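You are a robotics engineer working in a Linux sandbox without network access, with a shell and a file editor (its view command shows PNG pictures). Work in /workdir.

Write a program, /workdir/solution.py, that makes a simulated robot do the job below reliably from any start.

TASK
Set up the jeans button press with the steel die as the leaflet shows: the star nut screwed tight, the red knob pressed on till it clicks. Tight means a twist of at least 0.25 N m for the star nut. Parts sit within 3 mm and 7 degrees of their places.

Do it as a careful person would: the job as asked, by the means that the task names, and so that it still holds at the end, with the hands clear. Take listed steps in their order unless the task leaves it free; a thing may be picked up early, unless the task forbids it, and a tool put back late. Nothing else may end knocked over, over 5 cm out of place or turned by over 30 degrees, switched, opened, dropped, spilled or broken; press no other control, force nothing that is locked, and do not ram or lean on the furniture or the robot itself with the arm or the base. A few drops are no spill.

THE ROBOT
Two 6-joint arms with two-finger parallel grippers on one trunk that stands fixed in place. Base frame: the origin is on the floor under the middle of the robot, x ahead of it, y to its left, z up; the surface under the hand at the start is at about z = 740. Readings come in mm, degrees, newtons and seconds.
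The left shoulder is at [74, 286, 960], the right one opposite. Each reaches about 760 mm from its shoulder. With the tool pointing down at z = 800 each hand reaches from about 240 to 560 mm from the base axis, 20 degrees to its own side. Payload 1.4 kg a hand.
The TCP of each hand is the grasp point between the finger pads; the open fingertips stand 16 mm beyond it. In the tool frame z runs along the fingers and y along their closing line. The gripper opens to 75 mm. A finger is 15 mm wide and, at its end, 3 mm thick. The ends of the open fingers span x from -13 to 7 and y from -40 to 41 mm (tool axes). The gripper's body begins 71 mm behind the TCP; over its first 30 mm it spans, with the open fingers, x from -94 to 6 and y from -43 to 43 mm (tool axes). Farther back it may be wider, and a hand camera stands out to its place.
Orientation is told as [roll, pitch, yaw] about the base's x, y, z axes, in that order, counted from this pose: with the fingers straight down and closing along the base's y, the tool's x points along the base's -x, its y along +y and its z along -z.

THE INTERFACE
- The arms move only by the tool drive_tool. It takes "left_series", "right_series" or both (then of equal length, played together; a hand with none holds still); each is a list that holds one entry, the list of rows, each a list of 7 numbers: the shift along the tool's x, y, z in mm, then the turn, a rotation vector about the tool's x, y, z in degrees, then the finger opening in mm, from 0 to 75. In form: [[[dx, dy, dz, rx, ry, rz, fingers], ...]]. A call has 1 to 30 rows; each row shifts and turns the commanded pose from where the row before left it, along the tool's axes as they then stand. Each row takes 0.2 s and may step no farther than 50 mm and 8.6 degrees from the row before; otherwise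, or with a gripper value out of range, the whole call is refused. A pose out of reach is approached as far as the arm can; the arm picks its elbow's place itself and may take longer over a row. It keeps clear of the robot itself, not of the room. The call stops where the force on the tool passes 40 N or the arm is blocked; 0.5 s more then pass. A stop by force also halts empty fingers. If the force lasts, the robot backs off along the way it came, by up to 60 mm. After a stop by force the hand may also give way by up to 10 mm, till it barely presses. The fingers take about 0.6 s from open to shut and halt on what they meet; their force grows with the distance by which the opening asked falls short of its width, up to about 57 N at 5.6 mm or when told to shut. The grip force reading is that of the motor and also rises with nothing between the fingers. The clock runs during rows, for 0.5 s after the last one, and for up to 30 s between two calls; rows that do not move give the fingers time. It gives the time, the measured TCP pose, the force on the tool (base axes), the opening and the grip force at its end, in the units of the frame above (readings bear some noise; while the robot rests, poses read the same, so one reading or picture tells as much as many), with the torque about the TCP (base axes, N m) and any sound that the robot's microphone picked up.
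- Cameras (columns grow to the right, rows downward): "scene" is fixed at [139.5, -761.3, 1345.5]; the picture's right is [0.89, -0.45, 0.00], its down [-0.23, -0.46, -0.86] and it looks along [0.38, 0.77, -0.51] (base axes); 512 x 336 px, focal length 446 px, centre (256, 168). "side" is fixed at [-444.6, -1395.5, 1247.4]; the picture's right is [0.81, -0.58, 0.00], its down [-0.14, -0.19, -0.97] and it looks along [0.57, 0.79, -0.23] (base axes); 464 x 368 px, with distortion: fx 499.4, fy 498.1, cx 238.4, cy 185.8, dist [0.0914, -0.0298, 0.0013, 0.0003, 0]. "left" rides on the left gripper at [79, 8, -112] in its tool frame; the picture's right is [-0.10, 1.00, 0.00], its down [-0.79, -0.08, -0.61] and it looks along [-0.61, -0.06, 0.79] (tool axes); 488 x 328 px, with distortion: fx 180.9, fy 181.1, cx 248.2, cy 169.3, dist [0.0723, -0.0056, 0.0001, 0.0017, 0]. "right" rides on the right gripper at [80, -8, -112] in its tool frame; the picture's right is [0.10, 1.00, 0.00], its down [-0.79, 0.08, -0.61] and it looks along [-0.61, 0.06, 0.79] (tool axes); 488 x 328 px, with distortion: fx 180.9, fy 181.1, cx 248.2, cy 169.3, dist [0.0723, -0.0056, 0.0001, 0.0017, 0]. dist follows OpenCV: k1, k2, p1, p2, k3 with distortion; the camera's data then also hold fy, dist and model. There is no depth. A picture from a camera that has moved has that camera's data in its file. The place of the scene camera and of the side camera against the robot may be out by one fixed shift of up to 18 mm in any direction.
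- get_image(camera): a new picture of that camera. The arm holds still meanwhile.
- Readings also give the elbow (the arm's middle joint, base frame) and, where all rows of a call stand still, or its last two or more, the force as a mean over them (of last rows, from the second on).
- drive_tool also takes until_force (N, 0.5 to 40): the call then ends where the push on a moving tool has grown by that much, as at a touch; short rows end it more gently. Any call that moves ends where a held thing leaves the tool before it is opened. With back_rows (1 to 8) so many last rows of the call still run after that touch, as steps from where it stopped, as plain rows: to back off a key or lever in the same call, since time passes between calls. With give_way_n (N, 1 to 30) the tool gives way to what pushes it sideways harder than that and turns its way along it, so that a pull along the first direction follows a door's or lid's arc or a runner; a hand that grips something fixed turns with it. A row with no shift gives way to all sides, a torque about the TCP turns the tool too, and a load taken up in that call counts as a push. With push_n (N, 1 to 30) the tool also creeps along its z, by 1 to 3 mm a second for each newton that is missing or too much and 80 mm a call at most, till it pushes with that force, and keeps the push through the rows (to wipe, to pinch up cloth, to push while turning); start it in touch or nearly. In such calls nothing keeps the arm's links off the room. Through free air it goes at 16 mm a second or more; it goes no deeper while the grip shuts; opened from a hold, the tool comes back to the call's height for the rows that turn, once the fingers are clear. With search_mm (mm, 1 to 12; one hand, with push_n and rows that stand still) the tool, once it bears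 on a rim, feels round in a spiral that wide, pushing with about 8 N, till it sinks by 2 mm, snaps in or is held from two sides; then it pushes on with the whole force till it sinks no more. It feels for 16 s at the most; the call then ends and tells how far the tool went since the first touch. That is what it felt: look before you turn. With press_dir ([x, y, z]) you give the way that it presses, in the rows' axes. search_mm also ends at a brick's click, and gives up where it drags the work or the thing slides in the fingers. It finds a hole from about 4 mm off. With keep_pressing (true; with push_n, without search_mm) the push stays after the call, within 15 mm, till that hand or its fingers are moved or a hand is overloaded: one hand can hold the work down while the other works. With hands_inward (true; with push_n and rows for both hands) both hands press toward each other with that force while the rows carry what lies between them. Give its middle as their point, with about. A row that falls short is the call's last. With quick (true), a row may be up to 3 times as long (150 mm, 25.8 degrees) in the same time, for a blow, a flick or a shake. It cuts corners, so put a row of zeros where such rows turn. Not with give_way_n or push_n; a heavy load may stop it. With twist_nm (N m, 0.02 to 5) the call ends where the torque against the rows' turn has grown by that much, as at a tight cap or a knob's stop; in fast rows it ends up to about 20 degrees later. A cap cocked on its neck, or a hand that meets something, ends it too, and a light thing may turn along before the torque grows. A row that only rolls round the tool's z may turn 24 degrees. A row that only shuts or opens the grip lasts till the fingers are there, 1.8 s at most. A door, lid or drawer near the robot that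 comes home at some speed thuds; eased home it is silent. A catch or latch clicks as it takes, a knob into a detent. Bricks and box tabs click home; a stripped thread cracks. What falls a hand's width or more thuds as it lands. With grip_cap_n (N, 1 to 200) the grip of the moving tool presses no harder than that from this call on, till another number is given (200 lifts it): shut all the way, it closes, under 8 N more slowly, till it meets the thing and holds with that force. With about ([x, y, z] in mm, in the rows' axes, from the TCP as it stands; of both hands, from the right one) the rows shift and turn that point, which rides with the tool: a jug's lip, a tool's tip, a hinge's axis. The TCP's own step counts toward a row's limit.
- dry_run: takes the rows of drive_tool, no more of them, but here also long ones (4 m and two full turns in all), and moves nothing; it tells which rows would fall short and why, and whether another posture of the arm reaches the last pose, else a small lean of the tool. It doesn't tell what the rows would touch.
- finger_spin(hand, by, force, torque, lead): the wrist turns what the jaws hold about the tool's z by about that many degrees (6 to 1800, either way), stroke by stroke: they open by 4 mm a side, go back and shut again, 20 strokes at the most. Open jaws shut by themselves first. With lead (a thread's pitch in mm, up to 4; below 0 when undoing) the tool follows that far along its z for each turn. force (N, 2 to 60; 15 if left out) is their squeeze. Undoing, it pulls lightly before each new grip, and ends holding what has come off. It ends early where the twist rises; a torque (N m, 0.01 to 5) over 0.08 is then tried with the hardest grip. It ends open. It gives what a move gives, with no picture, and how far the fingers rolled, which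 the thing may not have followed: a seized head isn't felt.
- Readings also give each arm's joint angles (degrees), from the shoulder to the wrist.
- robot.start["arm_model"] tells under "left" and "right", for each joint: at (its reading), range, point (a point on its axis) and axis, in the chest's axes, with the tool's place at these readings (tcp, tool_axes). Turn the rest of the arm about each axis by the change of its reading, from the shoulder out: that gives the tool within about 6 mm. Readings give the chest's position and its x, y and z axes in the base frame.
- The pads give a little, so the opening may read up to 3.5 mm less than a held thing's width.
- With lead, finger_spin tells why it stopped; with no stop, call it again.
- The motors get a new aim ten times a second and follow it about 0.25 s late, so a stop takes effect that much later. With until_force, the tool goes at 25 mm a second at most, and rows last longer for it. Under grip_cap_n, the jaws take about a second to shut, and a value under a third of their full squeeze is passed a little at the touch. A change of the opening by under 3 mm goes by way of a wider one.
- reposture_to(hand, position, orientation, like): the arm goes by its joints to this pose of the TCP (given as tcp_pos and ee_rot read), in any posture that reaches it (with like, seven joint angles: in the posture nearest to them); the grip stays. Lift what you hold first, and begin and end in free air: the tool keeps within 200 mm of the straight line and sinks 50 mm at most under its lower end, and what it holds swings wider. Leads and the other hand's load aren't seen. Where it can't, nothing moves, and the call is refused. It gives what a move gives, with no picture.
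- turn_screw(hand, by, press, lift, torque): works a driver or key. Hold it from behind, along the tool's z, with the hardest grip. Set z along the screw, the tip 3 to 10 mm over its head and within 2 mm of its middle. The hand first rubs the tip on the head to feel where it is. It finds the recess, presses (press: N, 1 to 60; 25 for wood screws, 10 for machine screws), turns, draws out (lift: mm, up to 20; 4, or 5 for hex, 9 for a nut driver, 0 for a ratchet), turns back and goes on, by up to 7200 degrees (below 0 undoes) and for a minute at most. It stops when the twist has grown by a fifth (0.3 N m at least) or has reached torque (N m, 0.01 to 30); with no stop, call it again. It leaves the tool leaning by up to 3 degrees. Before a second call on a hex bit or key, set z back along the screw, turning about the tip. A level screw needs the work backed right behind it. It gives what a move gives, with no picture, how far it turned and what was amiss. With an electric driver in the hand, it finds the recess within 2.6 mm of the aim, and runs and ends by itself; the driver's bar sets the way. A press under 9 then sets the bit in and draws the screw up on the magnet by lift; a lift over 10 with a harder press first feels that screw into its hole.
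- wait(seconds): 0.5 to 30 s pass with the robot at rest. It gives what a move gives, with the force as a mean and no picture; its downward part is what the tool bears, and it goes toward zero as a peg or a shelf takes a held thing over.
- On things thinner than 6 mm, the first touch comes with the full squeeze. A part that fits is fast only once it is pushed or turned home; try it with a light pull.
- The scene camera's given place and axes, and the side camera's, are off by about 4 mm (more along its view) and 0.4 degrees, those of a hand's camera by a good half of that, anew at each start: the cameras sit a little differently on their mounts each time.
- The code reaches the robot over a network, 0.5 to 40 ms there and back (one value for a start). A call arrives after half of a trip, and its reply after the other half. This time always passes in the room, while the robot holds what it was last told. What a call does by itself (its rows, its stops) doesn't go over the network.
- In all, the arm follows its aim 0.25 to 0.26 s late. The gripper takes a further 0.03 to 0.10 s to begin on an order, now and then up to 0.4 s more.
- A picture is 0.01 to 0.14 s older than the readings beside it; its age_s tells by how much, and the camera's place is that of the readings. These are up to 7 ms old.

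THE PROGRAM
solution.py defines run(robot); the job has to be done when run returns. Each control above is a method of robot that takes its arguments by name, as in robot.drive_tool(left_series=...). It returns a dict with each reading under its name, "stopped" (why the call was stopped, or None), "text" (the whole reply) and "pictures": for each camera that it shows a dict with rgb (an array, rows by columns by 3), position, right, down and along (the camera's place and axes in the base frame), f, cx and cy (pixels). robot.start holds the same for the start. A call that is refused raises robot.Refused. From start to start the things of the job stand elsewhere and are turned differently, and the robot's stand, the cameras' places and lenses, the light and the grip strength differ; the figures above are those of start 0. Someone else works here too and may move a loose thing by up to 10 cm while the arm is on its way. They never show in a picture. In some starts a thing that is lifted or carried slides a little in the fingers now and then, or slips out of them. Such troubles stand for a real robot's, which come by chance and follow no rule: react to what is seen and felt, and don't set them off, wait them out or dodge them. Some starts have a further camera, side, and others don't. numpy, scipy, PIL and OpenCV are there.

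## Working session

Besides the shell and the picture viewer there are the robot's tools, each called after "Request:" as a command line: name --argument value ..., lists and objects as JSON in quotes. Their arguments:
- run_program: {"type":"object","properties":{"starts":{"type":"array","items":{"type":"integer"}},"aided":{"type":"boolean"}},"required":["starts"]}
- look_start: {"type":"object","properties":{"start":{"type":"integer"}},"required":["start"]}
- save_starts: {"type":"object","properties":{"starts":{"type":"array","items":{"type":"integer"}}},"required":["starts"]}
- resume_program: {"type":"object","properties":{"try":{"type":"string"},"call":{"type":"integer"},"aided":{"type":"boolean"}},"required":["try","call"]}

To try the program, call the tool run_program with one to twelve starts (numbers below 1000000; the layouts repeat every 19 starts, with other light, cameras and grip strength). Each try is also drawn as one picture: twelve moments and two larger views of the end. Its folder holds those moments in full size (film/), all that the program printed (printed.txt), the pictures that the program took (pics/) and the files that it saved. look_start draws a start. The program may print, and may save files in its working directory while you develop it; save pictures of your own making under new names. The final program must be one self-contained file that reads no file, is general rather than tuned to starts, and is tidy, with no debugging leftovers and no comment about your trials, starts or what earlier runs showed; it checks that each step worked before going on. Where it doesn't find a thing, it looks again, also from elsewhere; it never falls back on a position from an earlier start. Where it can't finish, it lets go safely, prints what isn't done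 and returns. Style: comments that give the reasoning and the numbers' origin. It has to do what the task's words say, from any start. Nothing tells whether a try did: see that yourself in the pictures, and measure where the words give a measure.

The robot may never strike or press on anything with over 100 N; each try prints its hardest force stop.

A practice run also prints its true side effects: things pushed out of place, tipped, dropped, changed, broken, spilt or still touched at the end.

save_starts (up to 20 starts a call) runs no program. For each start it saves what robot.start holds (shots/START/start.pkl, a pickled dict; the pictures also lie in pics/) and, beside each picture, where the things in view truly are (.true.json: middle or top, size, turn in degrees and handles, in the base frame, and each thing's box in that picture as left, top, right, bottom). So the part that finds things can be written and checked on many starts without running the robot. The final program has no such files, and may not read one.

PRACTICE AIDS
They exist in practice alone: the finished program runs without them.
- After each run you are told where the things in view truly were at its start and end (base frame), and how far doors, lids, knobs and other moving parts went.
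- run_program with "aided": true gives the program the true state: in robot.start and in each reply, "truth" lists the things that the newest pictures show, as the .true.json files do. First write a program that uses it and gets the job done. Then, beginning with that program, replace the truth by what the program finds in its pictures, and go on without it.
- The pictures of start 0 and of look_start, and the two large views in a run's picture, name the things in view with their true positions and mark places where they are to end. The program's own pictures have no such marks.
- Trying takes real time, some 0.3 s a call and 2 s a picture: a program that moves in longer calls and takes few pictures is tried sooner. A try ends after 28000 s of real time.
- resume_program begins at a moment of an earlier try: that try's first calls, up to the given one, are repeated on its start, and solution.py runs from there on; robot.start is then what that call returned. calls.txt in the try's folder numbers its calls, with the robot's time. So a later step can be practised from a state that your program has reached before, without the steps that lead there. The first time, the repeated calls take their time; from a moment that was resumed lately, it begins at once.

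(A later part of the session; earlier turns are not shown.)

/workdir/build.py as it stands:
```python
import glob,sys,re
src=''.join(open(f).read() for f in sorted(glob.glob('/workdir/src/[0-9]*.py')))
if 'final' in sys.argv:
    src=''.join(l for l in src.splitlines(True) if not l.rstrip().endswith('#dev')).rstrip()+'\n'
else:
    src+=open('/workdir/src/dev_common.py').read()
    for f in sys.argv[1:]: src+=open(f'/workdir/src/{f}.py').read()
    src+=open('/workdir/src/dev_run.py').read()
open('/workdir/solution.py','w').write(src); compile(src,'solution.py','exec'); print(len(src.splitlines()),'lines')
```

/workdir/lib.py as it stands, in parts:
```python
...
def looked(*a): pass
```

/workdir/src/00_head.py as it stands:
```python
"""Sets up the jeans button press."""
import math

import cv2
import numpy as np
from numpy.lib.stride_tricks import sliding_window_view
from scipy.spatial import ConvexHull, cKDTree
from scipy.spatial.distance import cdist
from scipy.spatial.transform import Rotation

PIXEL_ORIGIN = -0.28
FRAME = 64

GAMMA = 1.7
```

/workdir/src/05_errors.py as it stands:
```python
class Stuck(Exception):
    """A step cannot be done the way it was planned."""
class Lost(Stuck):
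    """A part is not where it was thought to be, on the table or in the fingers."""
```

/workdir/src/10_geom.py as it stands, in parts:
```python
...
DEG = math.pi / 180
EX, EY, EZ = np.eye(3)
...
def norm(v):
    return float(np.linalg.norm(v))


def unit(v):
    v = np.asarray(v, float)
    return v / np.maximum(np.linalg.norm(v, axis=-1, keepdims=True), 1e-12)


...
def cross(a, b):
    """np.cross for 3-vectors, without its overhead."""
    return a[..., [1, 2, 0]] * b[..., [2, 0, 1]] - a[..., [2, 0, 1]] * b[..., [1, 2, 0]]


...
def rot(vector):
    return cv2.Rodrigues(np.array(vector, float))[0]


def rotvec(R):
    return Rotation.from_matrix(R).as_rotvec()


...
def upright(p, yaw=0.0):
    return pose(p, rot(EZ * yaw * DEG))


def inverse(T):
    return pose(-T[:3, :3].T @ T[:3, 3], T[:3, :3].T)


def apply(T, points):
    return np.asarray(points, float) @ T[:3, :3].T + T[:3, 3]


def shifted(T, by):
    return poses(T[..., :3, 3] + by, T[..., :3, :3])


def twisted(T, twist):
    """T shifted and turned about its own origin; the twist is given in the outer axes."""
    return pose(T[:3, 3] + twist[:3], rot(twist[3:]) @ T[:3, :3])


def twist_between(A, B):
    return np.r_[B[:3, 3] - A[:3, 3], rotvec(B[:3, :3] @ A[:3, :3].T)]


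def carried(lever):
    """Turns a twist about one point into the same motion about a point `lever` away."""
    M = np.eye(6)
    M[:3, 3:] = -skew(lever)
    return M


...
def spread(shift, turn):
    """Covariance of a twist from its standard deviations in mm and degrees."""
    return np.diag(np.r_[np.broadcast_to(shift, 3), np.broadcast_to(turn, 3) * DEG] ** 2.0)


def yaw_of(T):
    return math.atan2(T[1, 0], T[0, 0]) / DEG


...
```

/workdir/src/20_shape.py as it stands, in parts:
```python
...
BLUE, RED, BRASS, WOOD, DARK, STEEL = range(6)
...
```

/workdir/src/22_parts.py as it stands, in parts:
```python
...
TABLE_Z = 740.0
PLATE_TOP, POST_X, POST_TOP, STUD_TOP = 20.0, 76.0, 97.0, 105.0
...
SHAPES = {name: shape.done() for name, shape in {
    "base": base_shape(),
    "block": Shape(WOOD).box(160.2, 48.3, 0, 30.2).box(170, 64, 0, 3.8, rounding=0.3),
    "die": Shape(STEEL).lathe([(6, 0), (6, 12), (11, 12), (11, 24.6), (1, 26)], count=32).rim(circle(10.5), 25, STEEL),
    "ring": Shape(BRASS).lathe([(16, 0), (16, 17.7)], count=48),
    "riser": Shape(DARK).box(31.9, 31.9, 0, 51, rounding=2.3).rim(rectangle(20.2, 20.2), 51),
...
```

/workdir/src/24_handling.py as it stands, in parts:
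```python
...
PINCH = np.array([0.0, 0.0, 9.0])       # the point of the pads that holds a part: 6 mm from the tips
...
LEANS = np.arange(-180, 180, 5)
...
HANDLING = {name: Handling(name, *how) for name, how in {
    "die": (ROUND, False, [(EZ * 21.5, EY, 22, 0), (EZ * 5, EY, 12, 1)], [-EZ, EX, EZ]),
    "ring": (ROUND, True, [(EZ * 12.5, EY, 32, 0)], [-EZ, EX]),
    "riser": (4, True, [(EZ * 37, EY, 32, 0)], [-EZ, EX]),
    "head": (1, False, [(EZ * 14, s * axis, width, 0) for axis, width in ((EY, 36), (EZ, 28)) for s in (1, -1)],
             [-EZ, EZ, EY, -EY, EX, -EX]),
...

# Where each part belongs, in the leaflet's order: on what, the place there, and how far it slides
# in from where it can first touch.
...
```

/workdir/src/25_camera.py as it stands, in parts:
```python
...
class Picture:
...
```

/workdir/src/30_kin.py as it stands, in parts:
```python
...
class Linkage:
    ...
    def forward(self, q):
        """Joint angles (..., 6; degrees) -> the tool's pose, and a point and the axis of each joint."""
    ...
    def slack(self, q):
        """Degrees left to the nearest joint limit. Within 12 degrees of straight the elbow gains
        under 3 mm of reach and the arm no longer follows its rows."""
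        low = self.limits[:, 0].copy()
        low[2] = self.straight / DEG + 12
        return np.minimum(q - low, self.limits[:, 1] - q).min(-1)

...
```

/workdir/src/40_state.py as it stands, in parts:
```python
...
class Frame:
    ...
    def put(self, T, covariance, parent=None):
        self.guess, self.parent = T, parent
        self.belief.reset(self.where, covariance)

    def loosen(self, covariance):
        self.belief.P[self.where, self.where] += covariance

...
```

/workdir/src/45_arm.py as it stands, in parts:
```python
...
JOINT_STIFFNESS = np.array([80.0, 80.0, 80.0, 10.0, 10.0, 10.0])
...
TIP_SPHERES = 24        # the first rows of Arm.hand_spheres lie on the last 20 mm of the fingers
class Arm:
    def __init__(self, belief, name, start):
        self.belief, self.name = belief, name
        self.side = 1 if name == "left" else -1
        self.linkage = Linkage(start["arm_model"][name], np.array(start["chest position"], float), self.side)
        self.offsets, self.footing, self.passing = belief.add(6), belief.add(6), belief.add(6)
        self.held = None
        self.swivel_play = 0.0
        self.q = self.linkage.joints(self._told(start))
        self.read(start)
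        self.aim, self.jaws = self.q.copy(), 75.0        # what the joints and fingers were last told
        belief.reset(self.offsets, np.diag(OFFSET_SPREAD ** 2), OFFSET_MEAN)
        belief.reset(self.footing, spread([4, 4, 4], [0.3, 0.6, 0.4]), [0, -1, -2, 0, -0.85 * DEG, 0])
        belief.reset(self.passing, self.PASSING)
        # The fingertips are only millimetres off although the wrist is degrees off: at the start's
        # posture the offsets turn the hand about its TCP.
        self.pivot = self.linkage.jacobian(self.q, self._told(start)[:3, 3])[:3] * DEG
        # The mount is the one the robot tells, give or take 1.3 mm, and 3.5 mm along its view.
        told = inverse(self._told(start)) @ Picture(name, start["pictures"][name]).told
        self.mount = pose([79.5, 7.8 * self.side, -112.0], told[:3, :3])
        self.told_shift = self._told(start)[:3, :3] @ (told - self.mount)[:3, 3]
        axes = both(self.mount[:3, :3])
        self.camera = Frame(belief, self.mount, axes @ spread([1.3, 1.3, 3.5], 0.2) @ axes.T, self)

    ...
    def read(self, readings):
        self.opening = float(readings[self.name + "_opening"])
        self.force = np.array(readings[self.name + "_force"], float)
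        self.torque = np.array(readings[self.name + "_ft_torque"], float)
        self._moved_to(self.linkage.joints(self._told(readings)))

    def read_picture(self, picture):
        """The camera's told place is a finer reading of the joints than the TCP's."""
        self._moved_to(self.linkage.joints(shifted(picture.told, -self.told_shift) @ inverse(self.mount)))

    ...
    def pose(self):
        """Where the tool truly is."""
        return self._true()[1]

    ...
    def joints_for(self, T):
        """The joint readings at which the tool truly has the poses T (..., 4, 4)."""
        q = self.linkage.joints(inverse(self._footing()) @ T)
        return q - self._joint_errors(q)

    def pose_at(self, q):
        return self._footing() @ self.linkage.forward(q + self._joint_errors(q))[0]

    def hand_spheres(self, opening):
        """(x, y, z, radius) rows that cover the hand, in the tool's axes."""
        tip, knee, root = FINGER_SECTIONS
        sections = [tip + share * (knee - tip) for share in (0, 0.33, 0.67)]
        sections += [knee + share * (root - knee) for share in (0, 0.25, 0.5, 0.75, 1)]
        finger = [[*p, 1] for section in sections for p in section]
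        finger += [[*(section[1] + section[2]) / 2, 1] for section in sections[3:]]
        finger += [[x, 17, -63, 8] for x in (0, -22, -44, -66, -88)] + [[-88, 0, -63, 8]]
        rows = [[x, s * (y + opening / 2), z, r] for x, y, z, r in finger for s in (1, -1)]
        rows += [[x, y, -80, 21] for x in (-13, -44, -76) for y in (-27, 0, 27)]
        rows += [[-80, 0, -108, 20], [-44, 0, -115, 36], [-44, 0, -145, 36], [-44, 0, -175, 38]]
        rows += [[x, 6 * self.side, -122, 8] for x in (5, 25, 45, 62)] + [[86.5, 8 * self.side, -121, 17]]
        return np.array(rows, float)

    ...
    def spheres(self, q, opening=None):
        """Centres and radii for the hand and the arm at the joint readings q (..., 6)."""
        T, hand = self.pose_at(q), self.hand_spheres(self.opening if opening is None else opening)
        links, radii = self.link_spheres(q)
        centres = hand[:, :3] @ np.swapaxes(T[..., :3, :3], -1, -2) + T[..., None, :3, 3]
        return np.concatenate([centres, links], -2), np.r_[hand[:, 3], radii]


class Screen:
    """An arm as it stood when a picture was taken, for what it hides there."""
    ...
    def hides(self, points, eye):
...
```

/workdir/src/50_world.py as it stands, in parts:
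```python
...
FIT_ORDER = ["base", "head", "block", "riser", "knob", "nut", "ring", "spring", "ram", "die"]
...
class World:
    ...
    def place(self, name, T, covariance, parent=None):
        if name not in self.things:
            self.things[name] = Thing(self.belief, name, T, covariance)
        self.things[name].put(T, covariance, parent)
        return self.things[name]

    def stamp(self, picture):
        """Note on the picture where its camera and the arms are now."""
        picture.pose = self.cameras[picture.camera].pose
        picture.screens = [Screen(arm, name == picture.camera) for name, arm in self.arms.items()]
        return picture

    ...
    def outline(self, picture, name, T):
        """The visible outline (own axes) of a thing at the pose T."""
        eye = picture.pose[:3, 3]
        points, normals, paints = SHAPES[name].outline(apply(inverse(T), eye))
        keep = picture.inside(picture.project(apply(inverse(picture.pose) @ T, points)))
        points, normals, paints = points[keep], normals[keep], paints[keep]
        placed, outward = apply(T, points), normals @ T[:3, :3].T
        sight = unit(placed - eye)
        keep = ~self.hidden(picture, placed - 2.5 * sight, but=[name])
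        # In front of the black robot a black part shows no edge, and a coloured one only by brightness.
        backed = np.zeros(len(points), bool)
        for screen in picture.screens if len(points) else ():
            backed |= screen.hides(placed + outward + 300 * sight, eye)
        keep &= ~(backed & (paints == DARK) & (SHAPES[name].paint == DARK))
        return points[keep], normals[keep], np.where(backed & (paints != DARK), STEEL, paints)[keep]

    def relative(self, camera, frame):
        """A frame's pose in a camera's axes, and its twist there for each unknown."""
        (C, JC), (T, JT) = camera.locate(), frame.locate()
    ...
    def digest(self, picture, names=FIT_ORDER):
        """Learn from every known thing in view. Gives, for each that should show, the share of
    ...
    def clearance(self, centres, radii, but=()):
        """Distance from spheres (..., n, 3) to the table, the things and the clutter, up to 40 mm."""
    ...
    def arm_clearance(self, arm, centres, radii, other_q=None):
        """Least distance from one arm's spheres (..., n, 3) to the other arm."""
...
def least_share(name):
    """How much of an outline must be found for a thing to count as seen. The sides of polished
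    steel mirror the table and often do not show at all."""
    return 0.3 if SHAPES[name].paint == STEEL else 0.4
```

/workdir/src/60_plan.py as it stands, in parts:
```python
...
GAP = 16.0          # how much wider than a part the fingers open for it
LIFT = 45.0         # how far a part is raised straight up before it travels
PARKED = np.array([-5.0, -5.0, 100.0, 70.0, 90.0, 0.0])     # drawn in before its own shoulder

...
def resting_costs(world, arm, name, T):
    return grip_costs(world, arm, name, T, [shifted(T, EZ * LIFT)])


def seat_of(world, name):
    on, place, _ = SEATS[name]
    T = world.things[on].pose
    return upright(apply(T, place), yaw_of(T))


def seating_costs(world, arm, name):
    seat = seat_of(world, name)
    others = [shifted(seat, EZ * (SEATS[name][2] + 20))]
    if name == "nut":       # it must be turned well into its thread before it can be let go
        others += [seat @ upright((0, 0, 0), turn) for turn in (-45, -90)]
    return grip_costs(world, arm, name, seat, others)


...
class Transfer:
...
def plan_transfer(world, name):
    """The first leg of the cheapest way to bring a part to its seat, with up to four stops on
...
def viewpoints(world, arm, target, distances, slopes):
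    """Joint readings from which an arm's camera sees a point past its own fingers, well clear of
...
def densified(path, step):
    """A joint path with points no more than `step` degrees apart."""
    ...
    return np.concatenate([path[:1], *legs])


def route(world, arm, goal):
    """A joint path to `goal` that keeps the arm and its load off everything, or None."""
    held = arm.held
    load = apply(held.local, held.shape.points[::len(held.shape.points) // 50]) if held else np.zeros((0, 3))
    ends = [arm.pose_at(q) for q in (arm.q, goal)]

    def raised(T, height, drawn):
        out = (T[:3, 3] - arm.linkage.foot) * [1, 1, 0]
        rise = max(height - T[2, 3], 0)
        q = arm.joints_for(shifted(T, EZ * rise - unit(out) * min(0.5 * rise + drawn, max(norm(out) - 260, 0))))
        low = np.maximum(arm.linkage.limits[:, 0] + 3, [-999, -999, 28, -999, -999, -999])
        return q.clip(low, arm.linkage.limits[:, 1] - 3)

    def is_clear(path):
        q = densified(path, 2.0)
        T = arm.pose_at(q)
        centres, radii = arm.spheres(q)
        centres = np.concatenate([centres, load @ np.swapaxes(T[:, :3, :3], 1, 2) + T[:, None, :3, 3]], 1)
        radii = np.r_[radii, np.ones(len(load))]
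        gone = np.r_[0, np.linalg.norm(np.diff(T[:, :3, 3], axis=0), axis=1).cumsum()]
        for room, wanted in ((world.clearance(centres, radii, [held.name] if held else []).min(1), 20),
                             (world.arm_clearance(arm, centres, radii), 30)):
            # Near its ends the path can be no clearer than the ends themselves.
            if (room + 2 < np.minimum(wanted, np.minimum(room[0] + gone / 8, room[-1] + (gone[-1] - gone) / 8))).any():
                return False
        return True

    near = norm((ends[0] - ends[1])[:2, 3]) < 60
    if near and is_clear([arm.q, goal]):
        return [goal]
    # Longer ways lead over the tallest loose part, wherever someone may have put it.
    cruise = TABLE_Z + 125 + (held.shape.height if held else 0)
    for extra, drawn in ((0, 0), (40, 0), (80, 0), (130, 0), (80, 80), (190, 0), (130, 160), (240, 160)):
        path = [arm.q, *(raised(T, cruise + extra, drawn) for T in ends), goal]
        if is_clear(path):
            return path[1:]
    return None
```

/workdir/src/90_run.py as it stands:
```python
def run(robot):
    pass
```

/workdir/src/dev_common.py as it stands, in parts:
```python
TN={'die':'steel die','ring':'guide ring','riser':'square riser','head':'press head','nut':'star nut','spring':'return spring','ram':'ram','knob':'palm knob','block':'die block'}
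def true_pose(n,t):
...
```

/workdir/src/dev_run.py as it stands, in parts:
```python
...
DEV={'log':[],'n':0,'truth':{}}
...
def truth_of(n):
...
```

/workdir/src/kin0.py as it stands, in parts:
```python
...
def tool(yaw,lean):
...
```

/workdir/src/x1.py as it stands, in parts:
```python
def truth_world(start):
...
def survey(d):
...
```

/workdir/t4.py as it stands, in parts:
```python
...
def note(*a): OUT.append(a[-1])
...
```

```bash
cd /workdir; python3 - <<'E'
import re
def sub(f,a,b):
    s=open(f).read(); assert s.count(a)==1,(f,a,s.count(a)); open(f,'w').write(s.replace(a,b))
s=open('src/24_handling.py').read()
s=s[:s.index('# Where each part belongs')]+'''# Where each part belongs, in the leaflet's order: its place in the base's axes, how far it slides
# in from where it can first touch, and its weight (N, from the force readings while it is held).
Seat = namedtuple("Seat", "place stroke weight")
SEATS = {
    "die": Seat((0, 0, PLATE_TOP - 12), 12.0, 0.45),
    "ring": Seat((0, 0, PLATE_TOP), 13.0, 0.6),
    "riser": Seat((POST_X, 0, PLATE_TOP), POST_TOP - PLATE_TOP, 2.7),
    "head": Seat((POST_X / 2, 0, 70), POST_TOP - 70, 2.5),
    "nut": Seat((POST_X, 0, 98), STUD_TOP - 98, 0.3),
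    "spring": Seat((0, 0, 91.5), 7.0, 0.2),
    "ram": Seat((0, 0, 56), 63.0, 0.6),
    "knob": Seat((0, 0, 131.5), 10.0, 0.4),
}


'''
open('src/24_handling.py','w').write(s)
sub('src/00_head.py','import math\n','import math\nfrom collections import namedtuple\n')
sub('src/60_plan.py','''    on, place, _ = SEATS[name]
    T = world.things[on].pose
    return upright(apply(T, place), yaw_of(T))
''','''    base = world.things["base"].pose
    seat = upright(apply(base, SEATS[name].place), yaw_of(base))
    if name == "knob":      # the ram leans a little on its spring, so aim at its pin
        seat[:2, 3] = apply(world.things["ram"].pose, EZ * SHAPES["ram"].height)[:2]
    return seat
''')
sub('src/60_plan.py','SEATS[name][2] + 20','SEATS[name].stroke + 20')
sub('src/45_arm.py','''        self.aim, self.jaws = self.q.copy(), 75.0        # what the joints and fingers were last told
''','''        # Where the joints should be, what they were told (ahead of that under load), and the fingers.
        self.aim, self.told, self.jaws = self.q, self.q, 75.0
''')
sub('src/45_arm.py','''    def hand_spheres(self''','''    def give(self, q, lifts):
        """How far (degrees) the joints give at q when the hand lifts with (point in the tool's
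        axes, newtons) pairs."""
        T, points, axes = self.linkage.forward(q)
        give = np.zeros_like(q)
        for point, force in lifts:
            lever = (T[..., :3, :3] @ point + T[..., :3, 3])[..., None, :] - points
            give += cross(axes, lever)[..., 2] / 1000 * force / JOINT_STIFFNESS / DEG
        return give

    def hand_spheres(self''')
s=open('src/60_plan.py').read()
a=s.index('    def raised(T, height, drawn):'); b=s.index('    def is_clear(path):')
s=s[:a]+s[b:]
s=s.replace('def route(world, arm, goal):','''def raised(arm, T, height, drawn=0.0):
    """Joint readings above the tool pose T, drawn toward the shoulder so as to stay in reach."""
    out = (T[:3, 3] - arm.linkage.foot) * [1, 1, 0]
    rise = max(height - T[2, 3], 0)
    q = arm.joints_for(shifted(T, EZ * rise - unit(out) * min(0.5 * rise + drawn, max(norm(out) - 260, 0))))
    q[2] = max(q[2], arm.linkage.straight / DEG + 15)
    return q.clip(arm.linkage.limits[:, 0] + 3, arm.linkage.limits[:, 1] - 3)


def route(world, arm, goal):''').replace('raised(T, cruise','raised(arm, T, cruise')
s=s.replace('''    # Longer ways lead over the tallest loose part, wherever someone may have put it.
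    cruise = TABLE_Z + 125 + (held''','''    cruise = CRUISE + (held''').replace('PARKED = ','CRUISE = TABLE_Z + 125      # the TCP travels above the tallest loose part, wherever that has been put\nPARKED = ',1)
open('src/60_plan.py','w').write(s)
sub('src/50_world.py','''        keep &= ~(backed & (paints == DARK) & (SHAPES[name].paint == DARK))
''','''        keep &= ~(backed & (paints == DARK) & (SHAPES[name].paint == DARK))
        if name == "head" and "base" in self.things and len(points):       # blue on blue
            into = inverse(self.things["base"].pose)
            backed |= SHAPES["base"].hides(apply(into, placed + outward + 300 * sight), apply(into, eye))
''')
E
cat > ed.py <<'E'
def sub(f,a,b):
    import glob
    f=glob.glob(f'/workdir/src/{f}*')[0]
    s=open(f).read(); assert s.count(a)==1,(f,a,s.count(a)); open(f,'w').write(s.replace(a,b))
def between(f,a,b,new):
    import glob
    f=glob.glob(f'/workdir/src/{f}*')[0]
    s=open(f).read(); assert s.count(a)==1,(f,a,s.count(a)); i=s.index(a); j=s.index(b,i+1) if b else len(s); open(f,'w').write(s[:i]+new+s[j:])
E
cat > src/70_motion.py <<'E'
# ----------------------------------------------------------------------------------------------
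# Moving and looking
# ----------------------------------------------------------------------------------------------
class Driver:
    def __init__(self, robot, world):
        self.robot, self.world = robot, world
        self.sounds = ""

    def call(self, arm, rows, **options):
        """Runs rows, and tells whether they ran to their end."""
        reply = self.robot.drive_tool(**{arm.name + "_series": [np.round(rows, 4).tolist()]}, **options)
        width = arm.opening
        for each in self.world.arms.values():
            each.read(reply)
        self.sounds += "".join(line for line in reply["text"].splitlines() if line.startswith("heard"))
        whole = not reply["stopped"] and "out of reach" not in reply["text"]
        if not whole or "push_n" in options:        # the robot then goes on from the measured pose
            arm.aim = arm.told = arm.q
        if arm.held and (arm.opening < min(width - 4, 9) or "left the" in (reply["stopped"] or "")):
            thing = self.world.release(arm)
            raise Lost(f"the {thing.name} slipped out of the fingers")
        return whole

    def follow(self, arm, path, pace=35.0, turn=7.5, still=0, press=0.0, **options):
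        """Leads the aim through joint readings, at up to `pace` mm and `turn` degrees a row. The
        soft joints are told to go as much farther as they will give under the held part's weight
        and under a push of `press` newtons straight down its hole."""
        q = densified([arm.aim, *path], 0.5)
        T = arm.linkage.forward(q)[0]
        steps = np.linalg.norm(np.diff(T[:, :3, 3], axis=0), axis=1) / pace
        turns = np.linalg.norm(np.diff(T[:, :3, :3], axis=0), axis=(1, 2)) / math.sqrt(2) / (turn * DEG)
        gone = np.r_[0, (np.maximum(steps, turns) + 1e-9).cumsum()]
        count = math.ceil(gone[-1])
        # The first and last rows of a long move are half as long, to start and stop softly.
        marks = np.linspace(0.5, gone[-1] - 0.5, count) if count > 2 else np.linspace(0, gone[-1], count + 1)[1:-1]
        aims = np.array([np.interp(np.r_[marks, [gone[-1]] * (1 + still)], gone, joint) for joint in q.T]).T
        lifts = []
        if arm.held:
            lifts = [(apply(arm.held.local, arm.held.shape.middle), SEATS[arm.held.name].weight),
                     (apply(arm.held.local, mouth_of(arm.held.name)), -press)]
        told = aims + arm.give(aims, lifts)
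        if np.abs(told[0] - aims[0] - arm.told + arm.aim).max() > 0.5:      # a change of load comes first
            ramp = densified([arm.told, arm.aim + told[0] - aims[0]], 1.5)[1:]
            aims, told = np.r_[[arm.aim] * len(ramp), aims], np.r_[ramp, told]
        T = arm.linkage.forward(np.r_[[arm.told], told])[0]
        rows = [[*move[:3, 3], *rotvec(move[:3, :3]) / DEG, arm.jaws] for move in np.linalg.inv(T[:-1]) @ T[1:]]
        for first in range(0, len(rows), 30):
            last = min(first + 30, len(rows)) - 1
            arm.aim, arm.told = aims[last], told[last]
            if not self.call(arm, rows[first:last + 1], **options):
                return False
        return True

    def trace(self, arm, tools, **options):
        """Moves the aim as the tool would move from the first of these poses through the others."""
        q = arm.joints_for(np.array(tools))
        return self.follow(arm, list(q[1:] - q[0] + arm.aim), **options)

    def nudge(self, arm, twist, **options):
        """Moves the aim along a straight line by a twist (or a plain shift) in the room's axes."""
        twist, T = np.pad(np.asarray(twist, float), (0, 6 - len(twist))), arm.pose_at(arm.aim)
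        count = int(max(norm(twist[:3]) / 8, norm(twist[3:]) / (3 * DEG))) + 1
        return self.trace(arm, [twisted(T, twist * k / count) for k in range(count + 1)], **options)

    def relax(self, arm, press=0.0):
        """Takes all strain out of the arm where it stands, but for a straight push."""
        arm.aim = arm.q
        self.follow(arm, [arm.q], press=press)

    def settle(self, arm, T, within, weights=(1, 1, 1), tries=6):
        """The joints stick, so the aim is moved by what is missing until the tool is at T."""
        for _ in range(tries):
            miss = twist_between(arm.pose, T)
            if norm(miss[:3] * weights) < within and norm(miss[3:]) < within * DEG:
                break
            self.nudge(arm, miss * (1.0 if norm(miss[:3]) > 5 else 0.9), pace=15)

    def set_jaws(self, arm, opening):
        arm.jaws = opening
        self.call(arm, [[0, 0, 0, 0, 0, 0, opening]])

    def travel(self, arm, goal):
        """Through free air to the joint readings `goal`; the other arm makes way if it must."""
        if np.abs(goal - arm.q).max() < 1.5:
            return
        path, other = route(self.world, arm, goal), self.world.other(arm)
        if path is None and other.held is None and goal is not PARKED:
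            self.travel(other, PARKED)
            path = route(self.world, arm, goal)
        if path is None:
            raise Stuck(f"the {arm.name} arm has no free way")
        if not self.follow(arm, path, pace=28.0 if arm.held else 40.0):
            raise Stuck(f"the {arm.name} arm was stopped on its way")

    def shoot(self, camera):
        picture = Picture(camera, self.robot.get_image(camera=camera)["pictures"][camera])
        if camera in self.world.arms:
            self.world.arms[camera].read_picture(picture)
        return self.world.stamp(picture)

    def look(self, camera, names=FIT_ORDER):
        """Takes a picture and learns from it. Gives the share of each outline that was found."""
        picture = self.shoot(camera)
        shares = self.world.digest(picture, names)
        looked(self.world, picture, shares)  #dev
        return shares


E
cat > src/80_ops.py <<'E'
# ----------------------------------------------------------------------------------------------
# Taking and fitting
# ----------------------------------------------------------------------------------------------
class Fitter:
    def __init__(self, driver):
        self.driver, self.world = driver, driver.world

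    def make_room(self, arm, tools):
        """Parks the other arm if it is near any of these poses of the tool."""
        if self.world.arm_clearance(arm, *arm.spheres(arm.joints_for(np.array(tools)))).min() < 35:
            self.driver.travel(self.world.other(arm), PARKED)

    def watch(self, arm, target):
        """Brings the other arm's camera to see a point across the working hand's own view."""
        world, other = self.world, self.world.other(arm)
        q, eyes, cost = viewpoints(world, other, target, (170, 210, 260, 330, 420), (25, 40, 55))
        if len(q):
            sights = unit(target - eyes)
            across = np.linalg.norm(cross(sights, unit((target - arm.camera.pose[:3, 3]) * [1, 1, 0])), axis=1)
            cost += (np.linalg.norm(target - eyes, axis=1) / 150 / across.clip(0.1)) ** 2
            screen, probes = Screen(arm, False), target + np.r_[np.eye(3), -np.eye(3)] * 10
            best = min(np.argsort(cost)[:40], key=lambda i: cost[i] + 6 * screen.hides(probes, eyes[i]).mean())
            self.driver.travel(other, q[best])
            note("watch", norm(target - eyes[best]), sights[best], cost[best])  #dev

    def take(self, transfer):
        """Comes down on a part from above, looking again at each stage, and lifts it."""
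        world, driver, arm = self.world, self.driver, transfer.arm
        thing, how = world.things[transfer.name], HANDLING[transfer.name]
        costs = resting_costs(world, arm, thing.name, thing.pose)[:, transfer.grip]
        hold = how.symmetries[costs.argmin()] @ how.tools[transfer.grip]
        self.make_room(arm, [thing.pose @ hold])
        arm.jaws = transfer.width + GAP
        driver.travel(arm, raised(arm, shifted(thing.pose @ hold, EZ * LIFT), CRUISE))
        thing.loosen(spread([1.5, 1.5, 0], [0, 0, 2]))
        for height, within in ((28, 4.0), (0, 1.5), (0, 1.5)):
            if driver.look(arm.name).get(thing.name, 1) < 0.6 * least_share(thing.name):
                raise Lost(f"the {thing.name} is no longer in its place")
            if height:
                driver.travel(arm, arm.joints_for(shifted(thing.pose @ hold, EZ * height)))
            driver.settle(arm, shifted(thing.pose @ hold, EZ * height), within)
        note("grasp miss", twist_between(arm.pose, thing.pose @ hold)[:3], arm.name, LEANS[transfer.grip % len(LEANS)], arm.q)  #dev
        self.grip(arm, thing, hold, transfer.width)
        driver.nudge(arm, EZ * LIFT, pace=15)
        driver.look(arm.name)

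    def grip(self, arm, thing, hold, width):
        before = inverse(arm.pose) @ thing.pose
        self.driver.set_jaws(arm, 0.0)
        if abs(arm.opening + 1 - width) > 4:        # the pads give by up to 3.5 mm
            raise Lost(f"the fingers closed to {arm.opening:.0f} mm on the {thing.name}")
        # The pads centre the part and turn its closing line onto theirs.
        pinch = apply(before @ hold, PINCH)
        turn = rot(cross((before @ hold)[:3, 1], EY))
        thing.put(pose(pinch * [1, 0, 1] - turn @ pinch, turn) @ before, spread(0.15, 0.3), arm)
        arm.held = thing
        self.allow_slide(thing, 1.0)

    @staticmethod
    def allow_slide(thing, amount):
        """A held part can shift along the pads and swing between them; the ball can also roll."""
        roll = 1.5 * (thing.name == "knob")
        lever = carried(thing.local[:3, 3] - PINCH)
        thing.loosen(amount ** 2 * lever @ spread([1, 0, 1], [roll, 1.5, roll]) @ lever.T)

    def regard(self, arm, amount):
        """Measures the held part with both hands' cameras; it may have slid by about `amount` mm."""
        thing = arm.held
        before = thing.local  #dev
        for slide in (amount, 6.0):
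            self.allow_slide(thing, slide)
            shares = [self.driver.look(each.name).get(thing.name, 0) for each in (arm, self.world.other(arm))]
            note("slid", twist_between(before, thing.local) * [1, 1, 1, 57, 57, 57], thing.middle, truth_of(thing.name))  #dev
            if max(shares) >= least_share(thing.name):
                return
        raise Stuck(f"the {thing.name} does not show in the fingers as it was taken")

    def miss(self, thing):
        """The twist at a held part's mouth that would bring it home."""
        mouth = pose(mouth_of(thing.name))
        return twist_between(thing.pose @ mouth, seat_of(self.world, thing.name) @ mouth)

    def carry_to_seat(self, transfer):
        world, arm = self.world, transfer.arm
        thing, how = arm.held, HANDLING[transfer.name]
        # Rename the part's like sides, so that it is bound for its seat just as that stands.
        costs = seating_costs(world, arm, thing.name)[:, transfer.grip]
        wanted = inverse(how.symmetries[costs.argmin()] @ how.tools[transfer.grip])
        local = min(thing.local @ how.symmetries, key=lambda T: norm((T - wanted)[:3, :3]))
        lever = carried((local - thing.local)[:3, 3])
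        thing.put(local, lever @ world.belief.P[thing.where, thing.where] @ lever.T, arm)
        seat, stroke = seat_of(world, thing.name), SEATS[thing.name].stroke
        low, high = (shifted(seat, EZ * height) @ inverse(local) for height in (0, stroke + HOVER))
        self.make_room(arm, [low, high])
        self.driver.travel(arm, arm.joints_for(high))
        self.watch(arm, apply(seat, mouth_of(thing.name) + EZ * (stroke + 8)))

    def line_up(self, arm):
        """Brings the held part to 3 mm above its hole, measuring on the way down."""
        thing = arm.held
        for slide, height, within in ((2.5, 11, 1.5), (0.3, 3, 1.0), (0.3, 3, 0.6)):
            self.regard(arm, slide)
            above = shifted(seat_of(self.world, thing.name), EZ * (SEATS[thing.name].stroke + height))
            self.driver.settle(arm, above @ inverse(thing.local), within, weights=(1, 1, 0.3))

    def lower(self, arm, depth):
        """Lowers the held part until it is `depth` above home or bears on something."""
        thing, behind = arm.held, 0.0
        # Friction holds the arm back by up to 7 mm; farther behind its aim, it bears on something.
        while -self.miss(thing)[2] > depth and behind < 10:
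            miss = self.miss(thing)
            guided = SEATS[thing.name].stroke + miss[2] > 7
            step = np.clip(-miss[2], 3, 12) if guided else 3.0
            twist = miss * [0.8, 0.8, 0, 0.4, 0.4, 0.4] * (not guided) - [0, 0, step, 0, 0, 0]
            lever = arm.pose[:3, 3] - apply(thing.pose, mouth_of(thing.name))
            self.driver.nudge(arm, carried(lever) @ twist, pace=6)
            behind = max(behind + step - (self.miss(thing)[2] - miss[2]), 0)
            note("down", self.miss(thing) * [1, 1, 1, 57, 57, 57], behind)  #dev

    def insert(self, arm):
        """Slides the held part home. Where it catches, it is first pushed straight, then felt in,
        and failing that drawn back and lined up afresh."""
        driver, thing = self.driver, arm.held

        def short():
            return -self.miss(thing)[2]

        for _ in range(4):
            self.line_up(arm)
            before = math.inf
            while short() < before - 2:
                before = short()
                self.lower(arm, 1.0)
                caught = short()
                driver.relax(arm, press=4.0)
                note("pressed", self.miss(thing) * [1, 1, 1, 57, 57, 57], arm.force)  #dev
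                if short() > max(HOME, caught - 2):
                    down = arm.linkage.forward(arm.told)[0][:3, :3].T @ -EZ
                    driver.call(arm, [[0] * 7] * 3, push_n=8, search_mm=4, press_dir=down.tolist())
                    note("search", self.miss(thing) * [1, 1, 1, 57, 57, 57], arm.force)  #dev
                driver.relax(arm)
                if short() < HOME:
                    self.regard(arm, 1.5)       # the fingers may have gone on without the part
                    if short() < HOME:
                        return
            driver.nudge(arm, EZ * (SEATS[thing.name].stroke + 12 - short()), pace=8)
        raise Stuck(f"the {thing.name} does not go in")

    def let_go(self, arm, width):
        """Opens the fingers without a jolt and draws them up off the part."""
        driver, thing = self.driver, arm.held
        driver.relax(arm, press=SEATS[thing.name].weight)
        self.world.release(arm)
        driver.set_jaws(arm, width + GAP)

    def withdraw(self, arm, thing):
        driver = self.driver
        driver.nudge(arm, EZ * 30, pace=15)
        driver.look(arm.name)
        driver.look(self.world.other(arm).name)
        note("left", self.miss(thing) * [1, 1, 1, 57, 57, 57], truth_of(thing.name))  #dev

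    def set_down(self, transfer):
        driver, arm = self.driver, transfer.arm
        thing, how = arm.held, HANDLING[transfer.name]
        costs = resting_costs(self.world, arm, thing.name, transfer.stop)[:, transfer.grip]
        wanted = transfer.stop @ how.symmetries[costs.argmin()] @ how.tools[transfer.grip]
        stop = min(transfer.stop @ how.symmetries, key=lambda T: norm((T - wanted @ thing.local)[:3, :3]))
        self.make_room(arm, [wanted])
        driver.travel(arm, arm.joints_for(shifted(stop @ inverse(thing.local), EZ * HOVER)))
        self.watch(arm, thing.middle)
        self.regard(arm, 2.5)
        driver.settle(arm, shifted(stop @ inverse(thing.local), EZ * 3), 1.5)
        driver.nudge(arm, EZ * -7, pace=3)
        self.let_go(arm, transfer.width)
        self.withdraw(arm, thing)

    def screw(self, transfer):
        world, driver, arm = self.world, self.driver, transfer.arm
        nut = arm.held
        self.line_up(arm)
        self.lower(arm, SEATS["nut"].stroke - 4)
        driver.relax(arm, press=3.0)
        note("pressed", self.miss(nut) * [1, 1, 1, 57, 57, 57], arm.force)  #dev
        driver.travel(world.other(arm), PARKED)
        axis = seat_of(world, "nut")

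        def turned(angles):
            return np.array([axis @ upright((0, 0, 0), a) @ inverse(axis) @ arm.pose for a in angles])

        def room(sign):
            q = arm.joints_for(turned(sign * np.arange(10, 191, 10)))
            good = (arm.linkage.slack(q) > 6) & (world.clearance(*arm.spheres(q, 62), but=["nut"])[:, TIP_SPHERES:].min(1) > 8)
            return 10 * np.argmin(np.r_[good, False])

        for stroke in range(25):
            span = min(room(-1), 120)
            whole = driver.trace(arm, turned(np.linspace(0, -span, 25)), turn=4.5, press=3.0, twist_nm=0.5)
            driver.look(arm.name, ["base", "head", "riser", "block", "nut"])
            note("stroke", stroke, span, whole, self.miss(nut) * [1, 1, 1, 57, 57, 57], arm.force, arm.torque, arm.opening, truth_of("nut"))  #dev
            if not whole:
                for _ in range(6):
                    driver.trace(arm, turned([0, -3]), still=3)
                    driver.look(arm.name, [])
                    note("more", yaw_of(nut.pose), arm.force, arm.torque, arm.opening, truth_of("nut"))  #dev
                    if abs(arm.torque[2]) > 1.0:
                        break
                if abs(arm.torque[2]) > 0.5:
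                    break
            hold = inverse(nut.local)
            self.let_go(arm, 46)
            back = room(1) // 60 * 60
            start = turned([back])[0]
            driver.trace(arm, turned(np.linspace(0, back, 25)))
            driver.settle(arm, start, 1.2)
            self.grip(arm, nut, upright((0, 0, 0), back) @ hold, 38)
        self.let_go(arm, 46)
        self.withdraw(arm, nut)

    def fit(self, name):
        """One leg of a part's way. Tells whether the part is now in its seat."""
        transfer = plan_transfer(self.world, name)
        arm = transfer.arm
        self.take(transfer)
        if transfer.stop is not None:
            self.set_down(transfer)
            return False
        self.carry_to_seat(transfer)
        if name == "nut":
            self.screw(transfer)
            return True
        self.insert(arm)
        if name == "knob":
            self.driver.relax(arm, press=10.0)
        self.let_go(arm, transfer.width)
        self.withdraw(arm, self.world.things[name])
        return True


E
python3 - <<'E'
from ed import *
sub('60_','def seat_of(world, name):','''def mouth_of(name):
    """The middle of a part's hole or shank, on its underside, in its own axes."""
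    return EX * POST_X / 2 * (name == "head")


def seat_of(world, name):''')
sub('60_','SEATS[name].stroke + 20','SEATS[name].stroke + HOVER')
sub('60_','CRUISE = ','HOVER = 24.0        # how far above the first touch a part arrives: the stud, a slide and some sag\nCRUISE = ')
sub('50_','    def stamp(self','''    def release(self, arm):
        """The held part stays behind where it is now."""
        thing, arm.held = arm.held, None
        thing.put(thing.pose, spread(1.5, 2))
        return thing

    def stamp(self''')
between('x1','def run(robot):',None,'''def refind(d,name):
    for c in ('scene','left','right'): d.shoot(c)
    t=DEV['truth'][TN[name]]; note('REFIND',name,t); T=true_pose(name,t)
    d.world.place(name,T,spread([2,2,.5],[.5,.5,1.5]))
def run(robot):
    w=truth_world(robot.start); d=Driver(robot,w); f=Fitter(d); survey(d)
    for name in SEATS:
        note('=====',name)
        for k in range(6):
            try:
                if f.fit(name): break
            except Stuck as e:
                note('EXC',repr(e))
                if not isinstance(e,Lost): return
                for arm in w.arms.values():
                    if arm.jaws==0: d.set_jaws(arm,55)
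                    d.follow(arm,[raised(arm,shifted(arm.pose,EZ*30),CRUISE)])
                refind(d,name)
        else: return
''')
E
python3 build.py x1
```

```text
1655 lines
```

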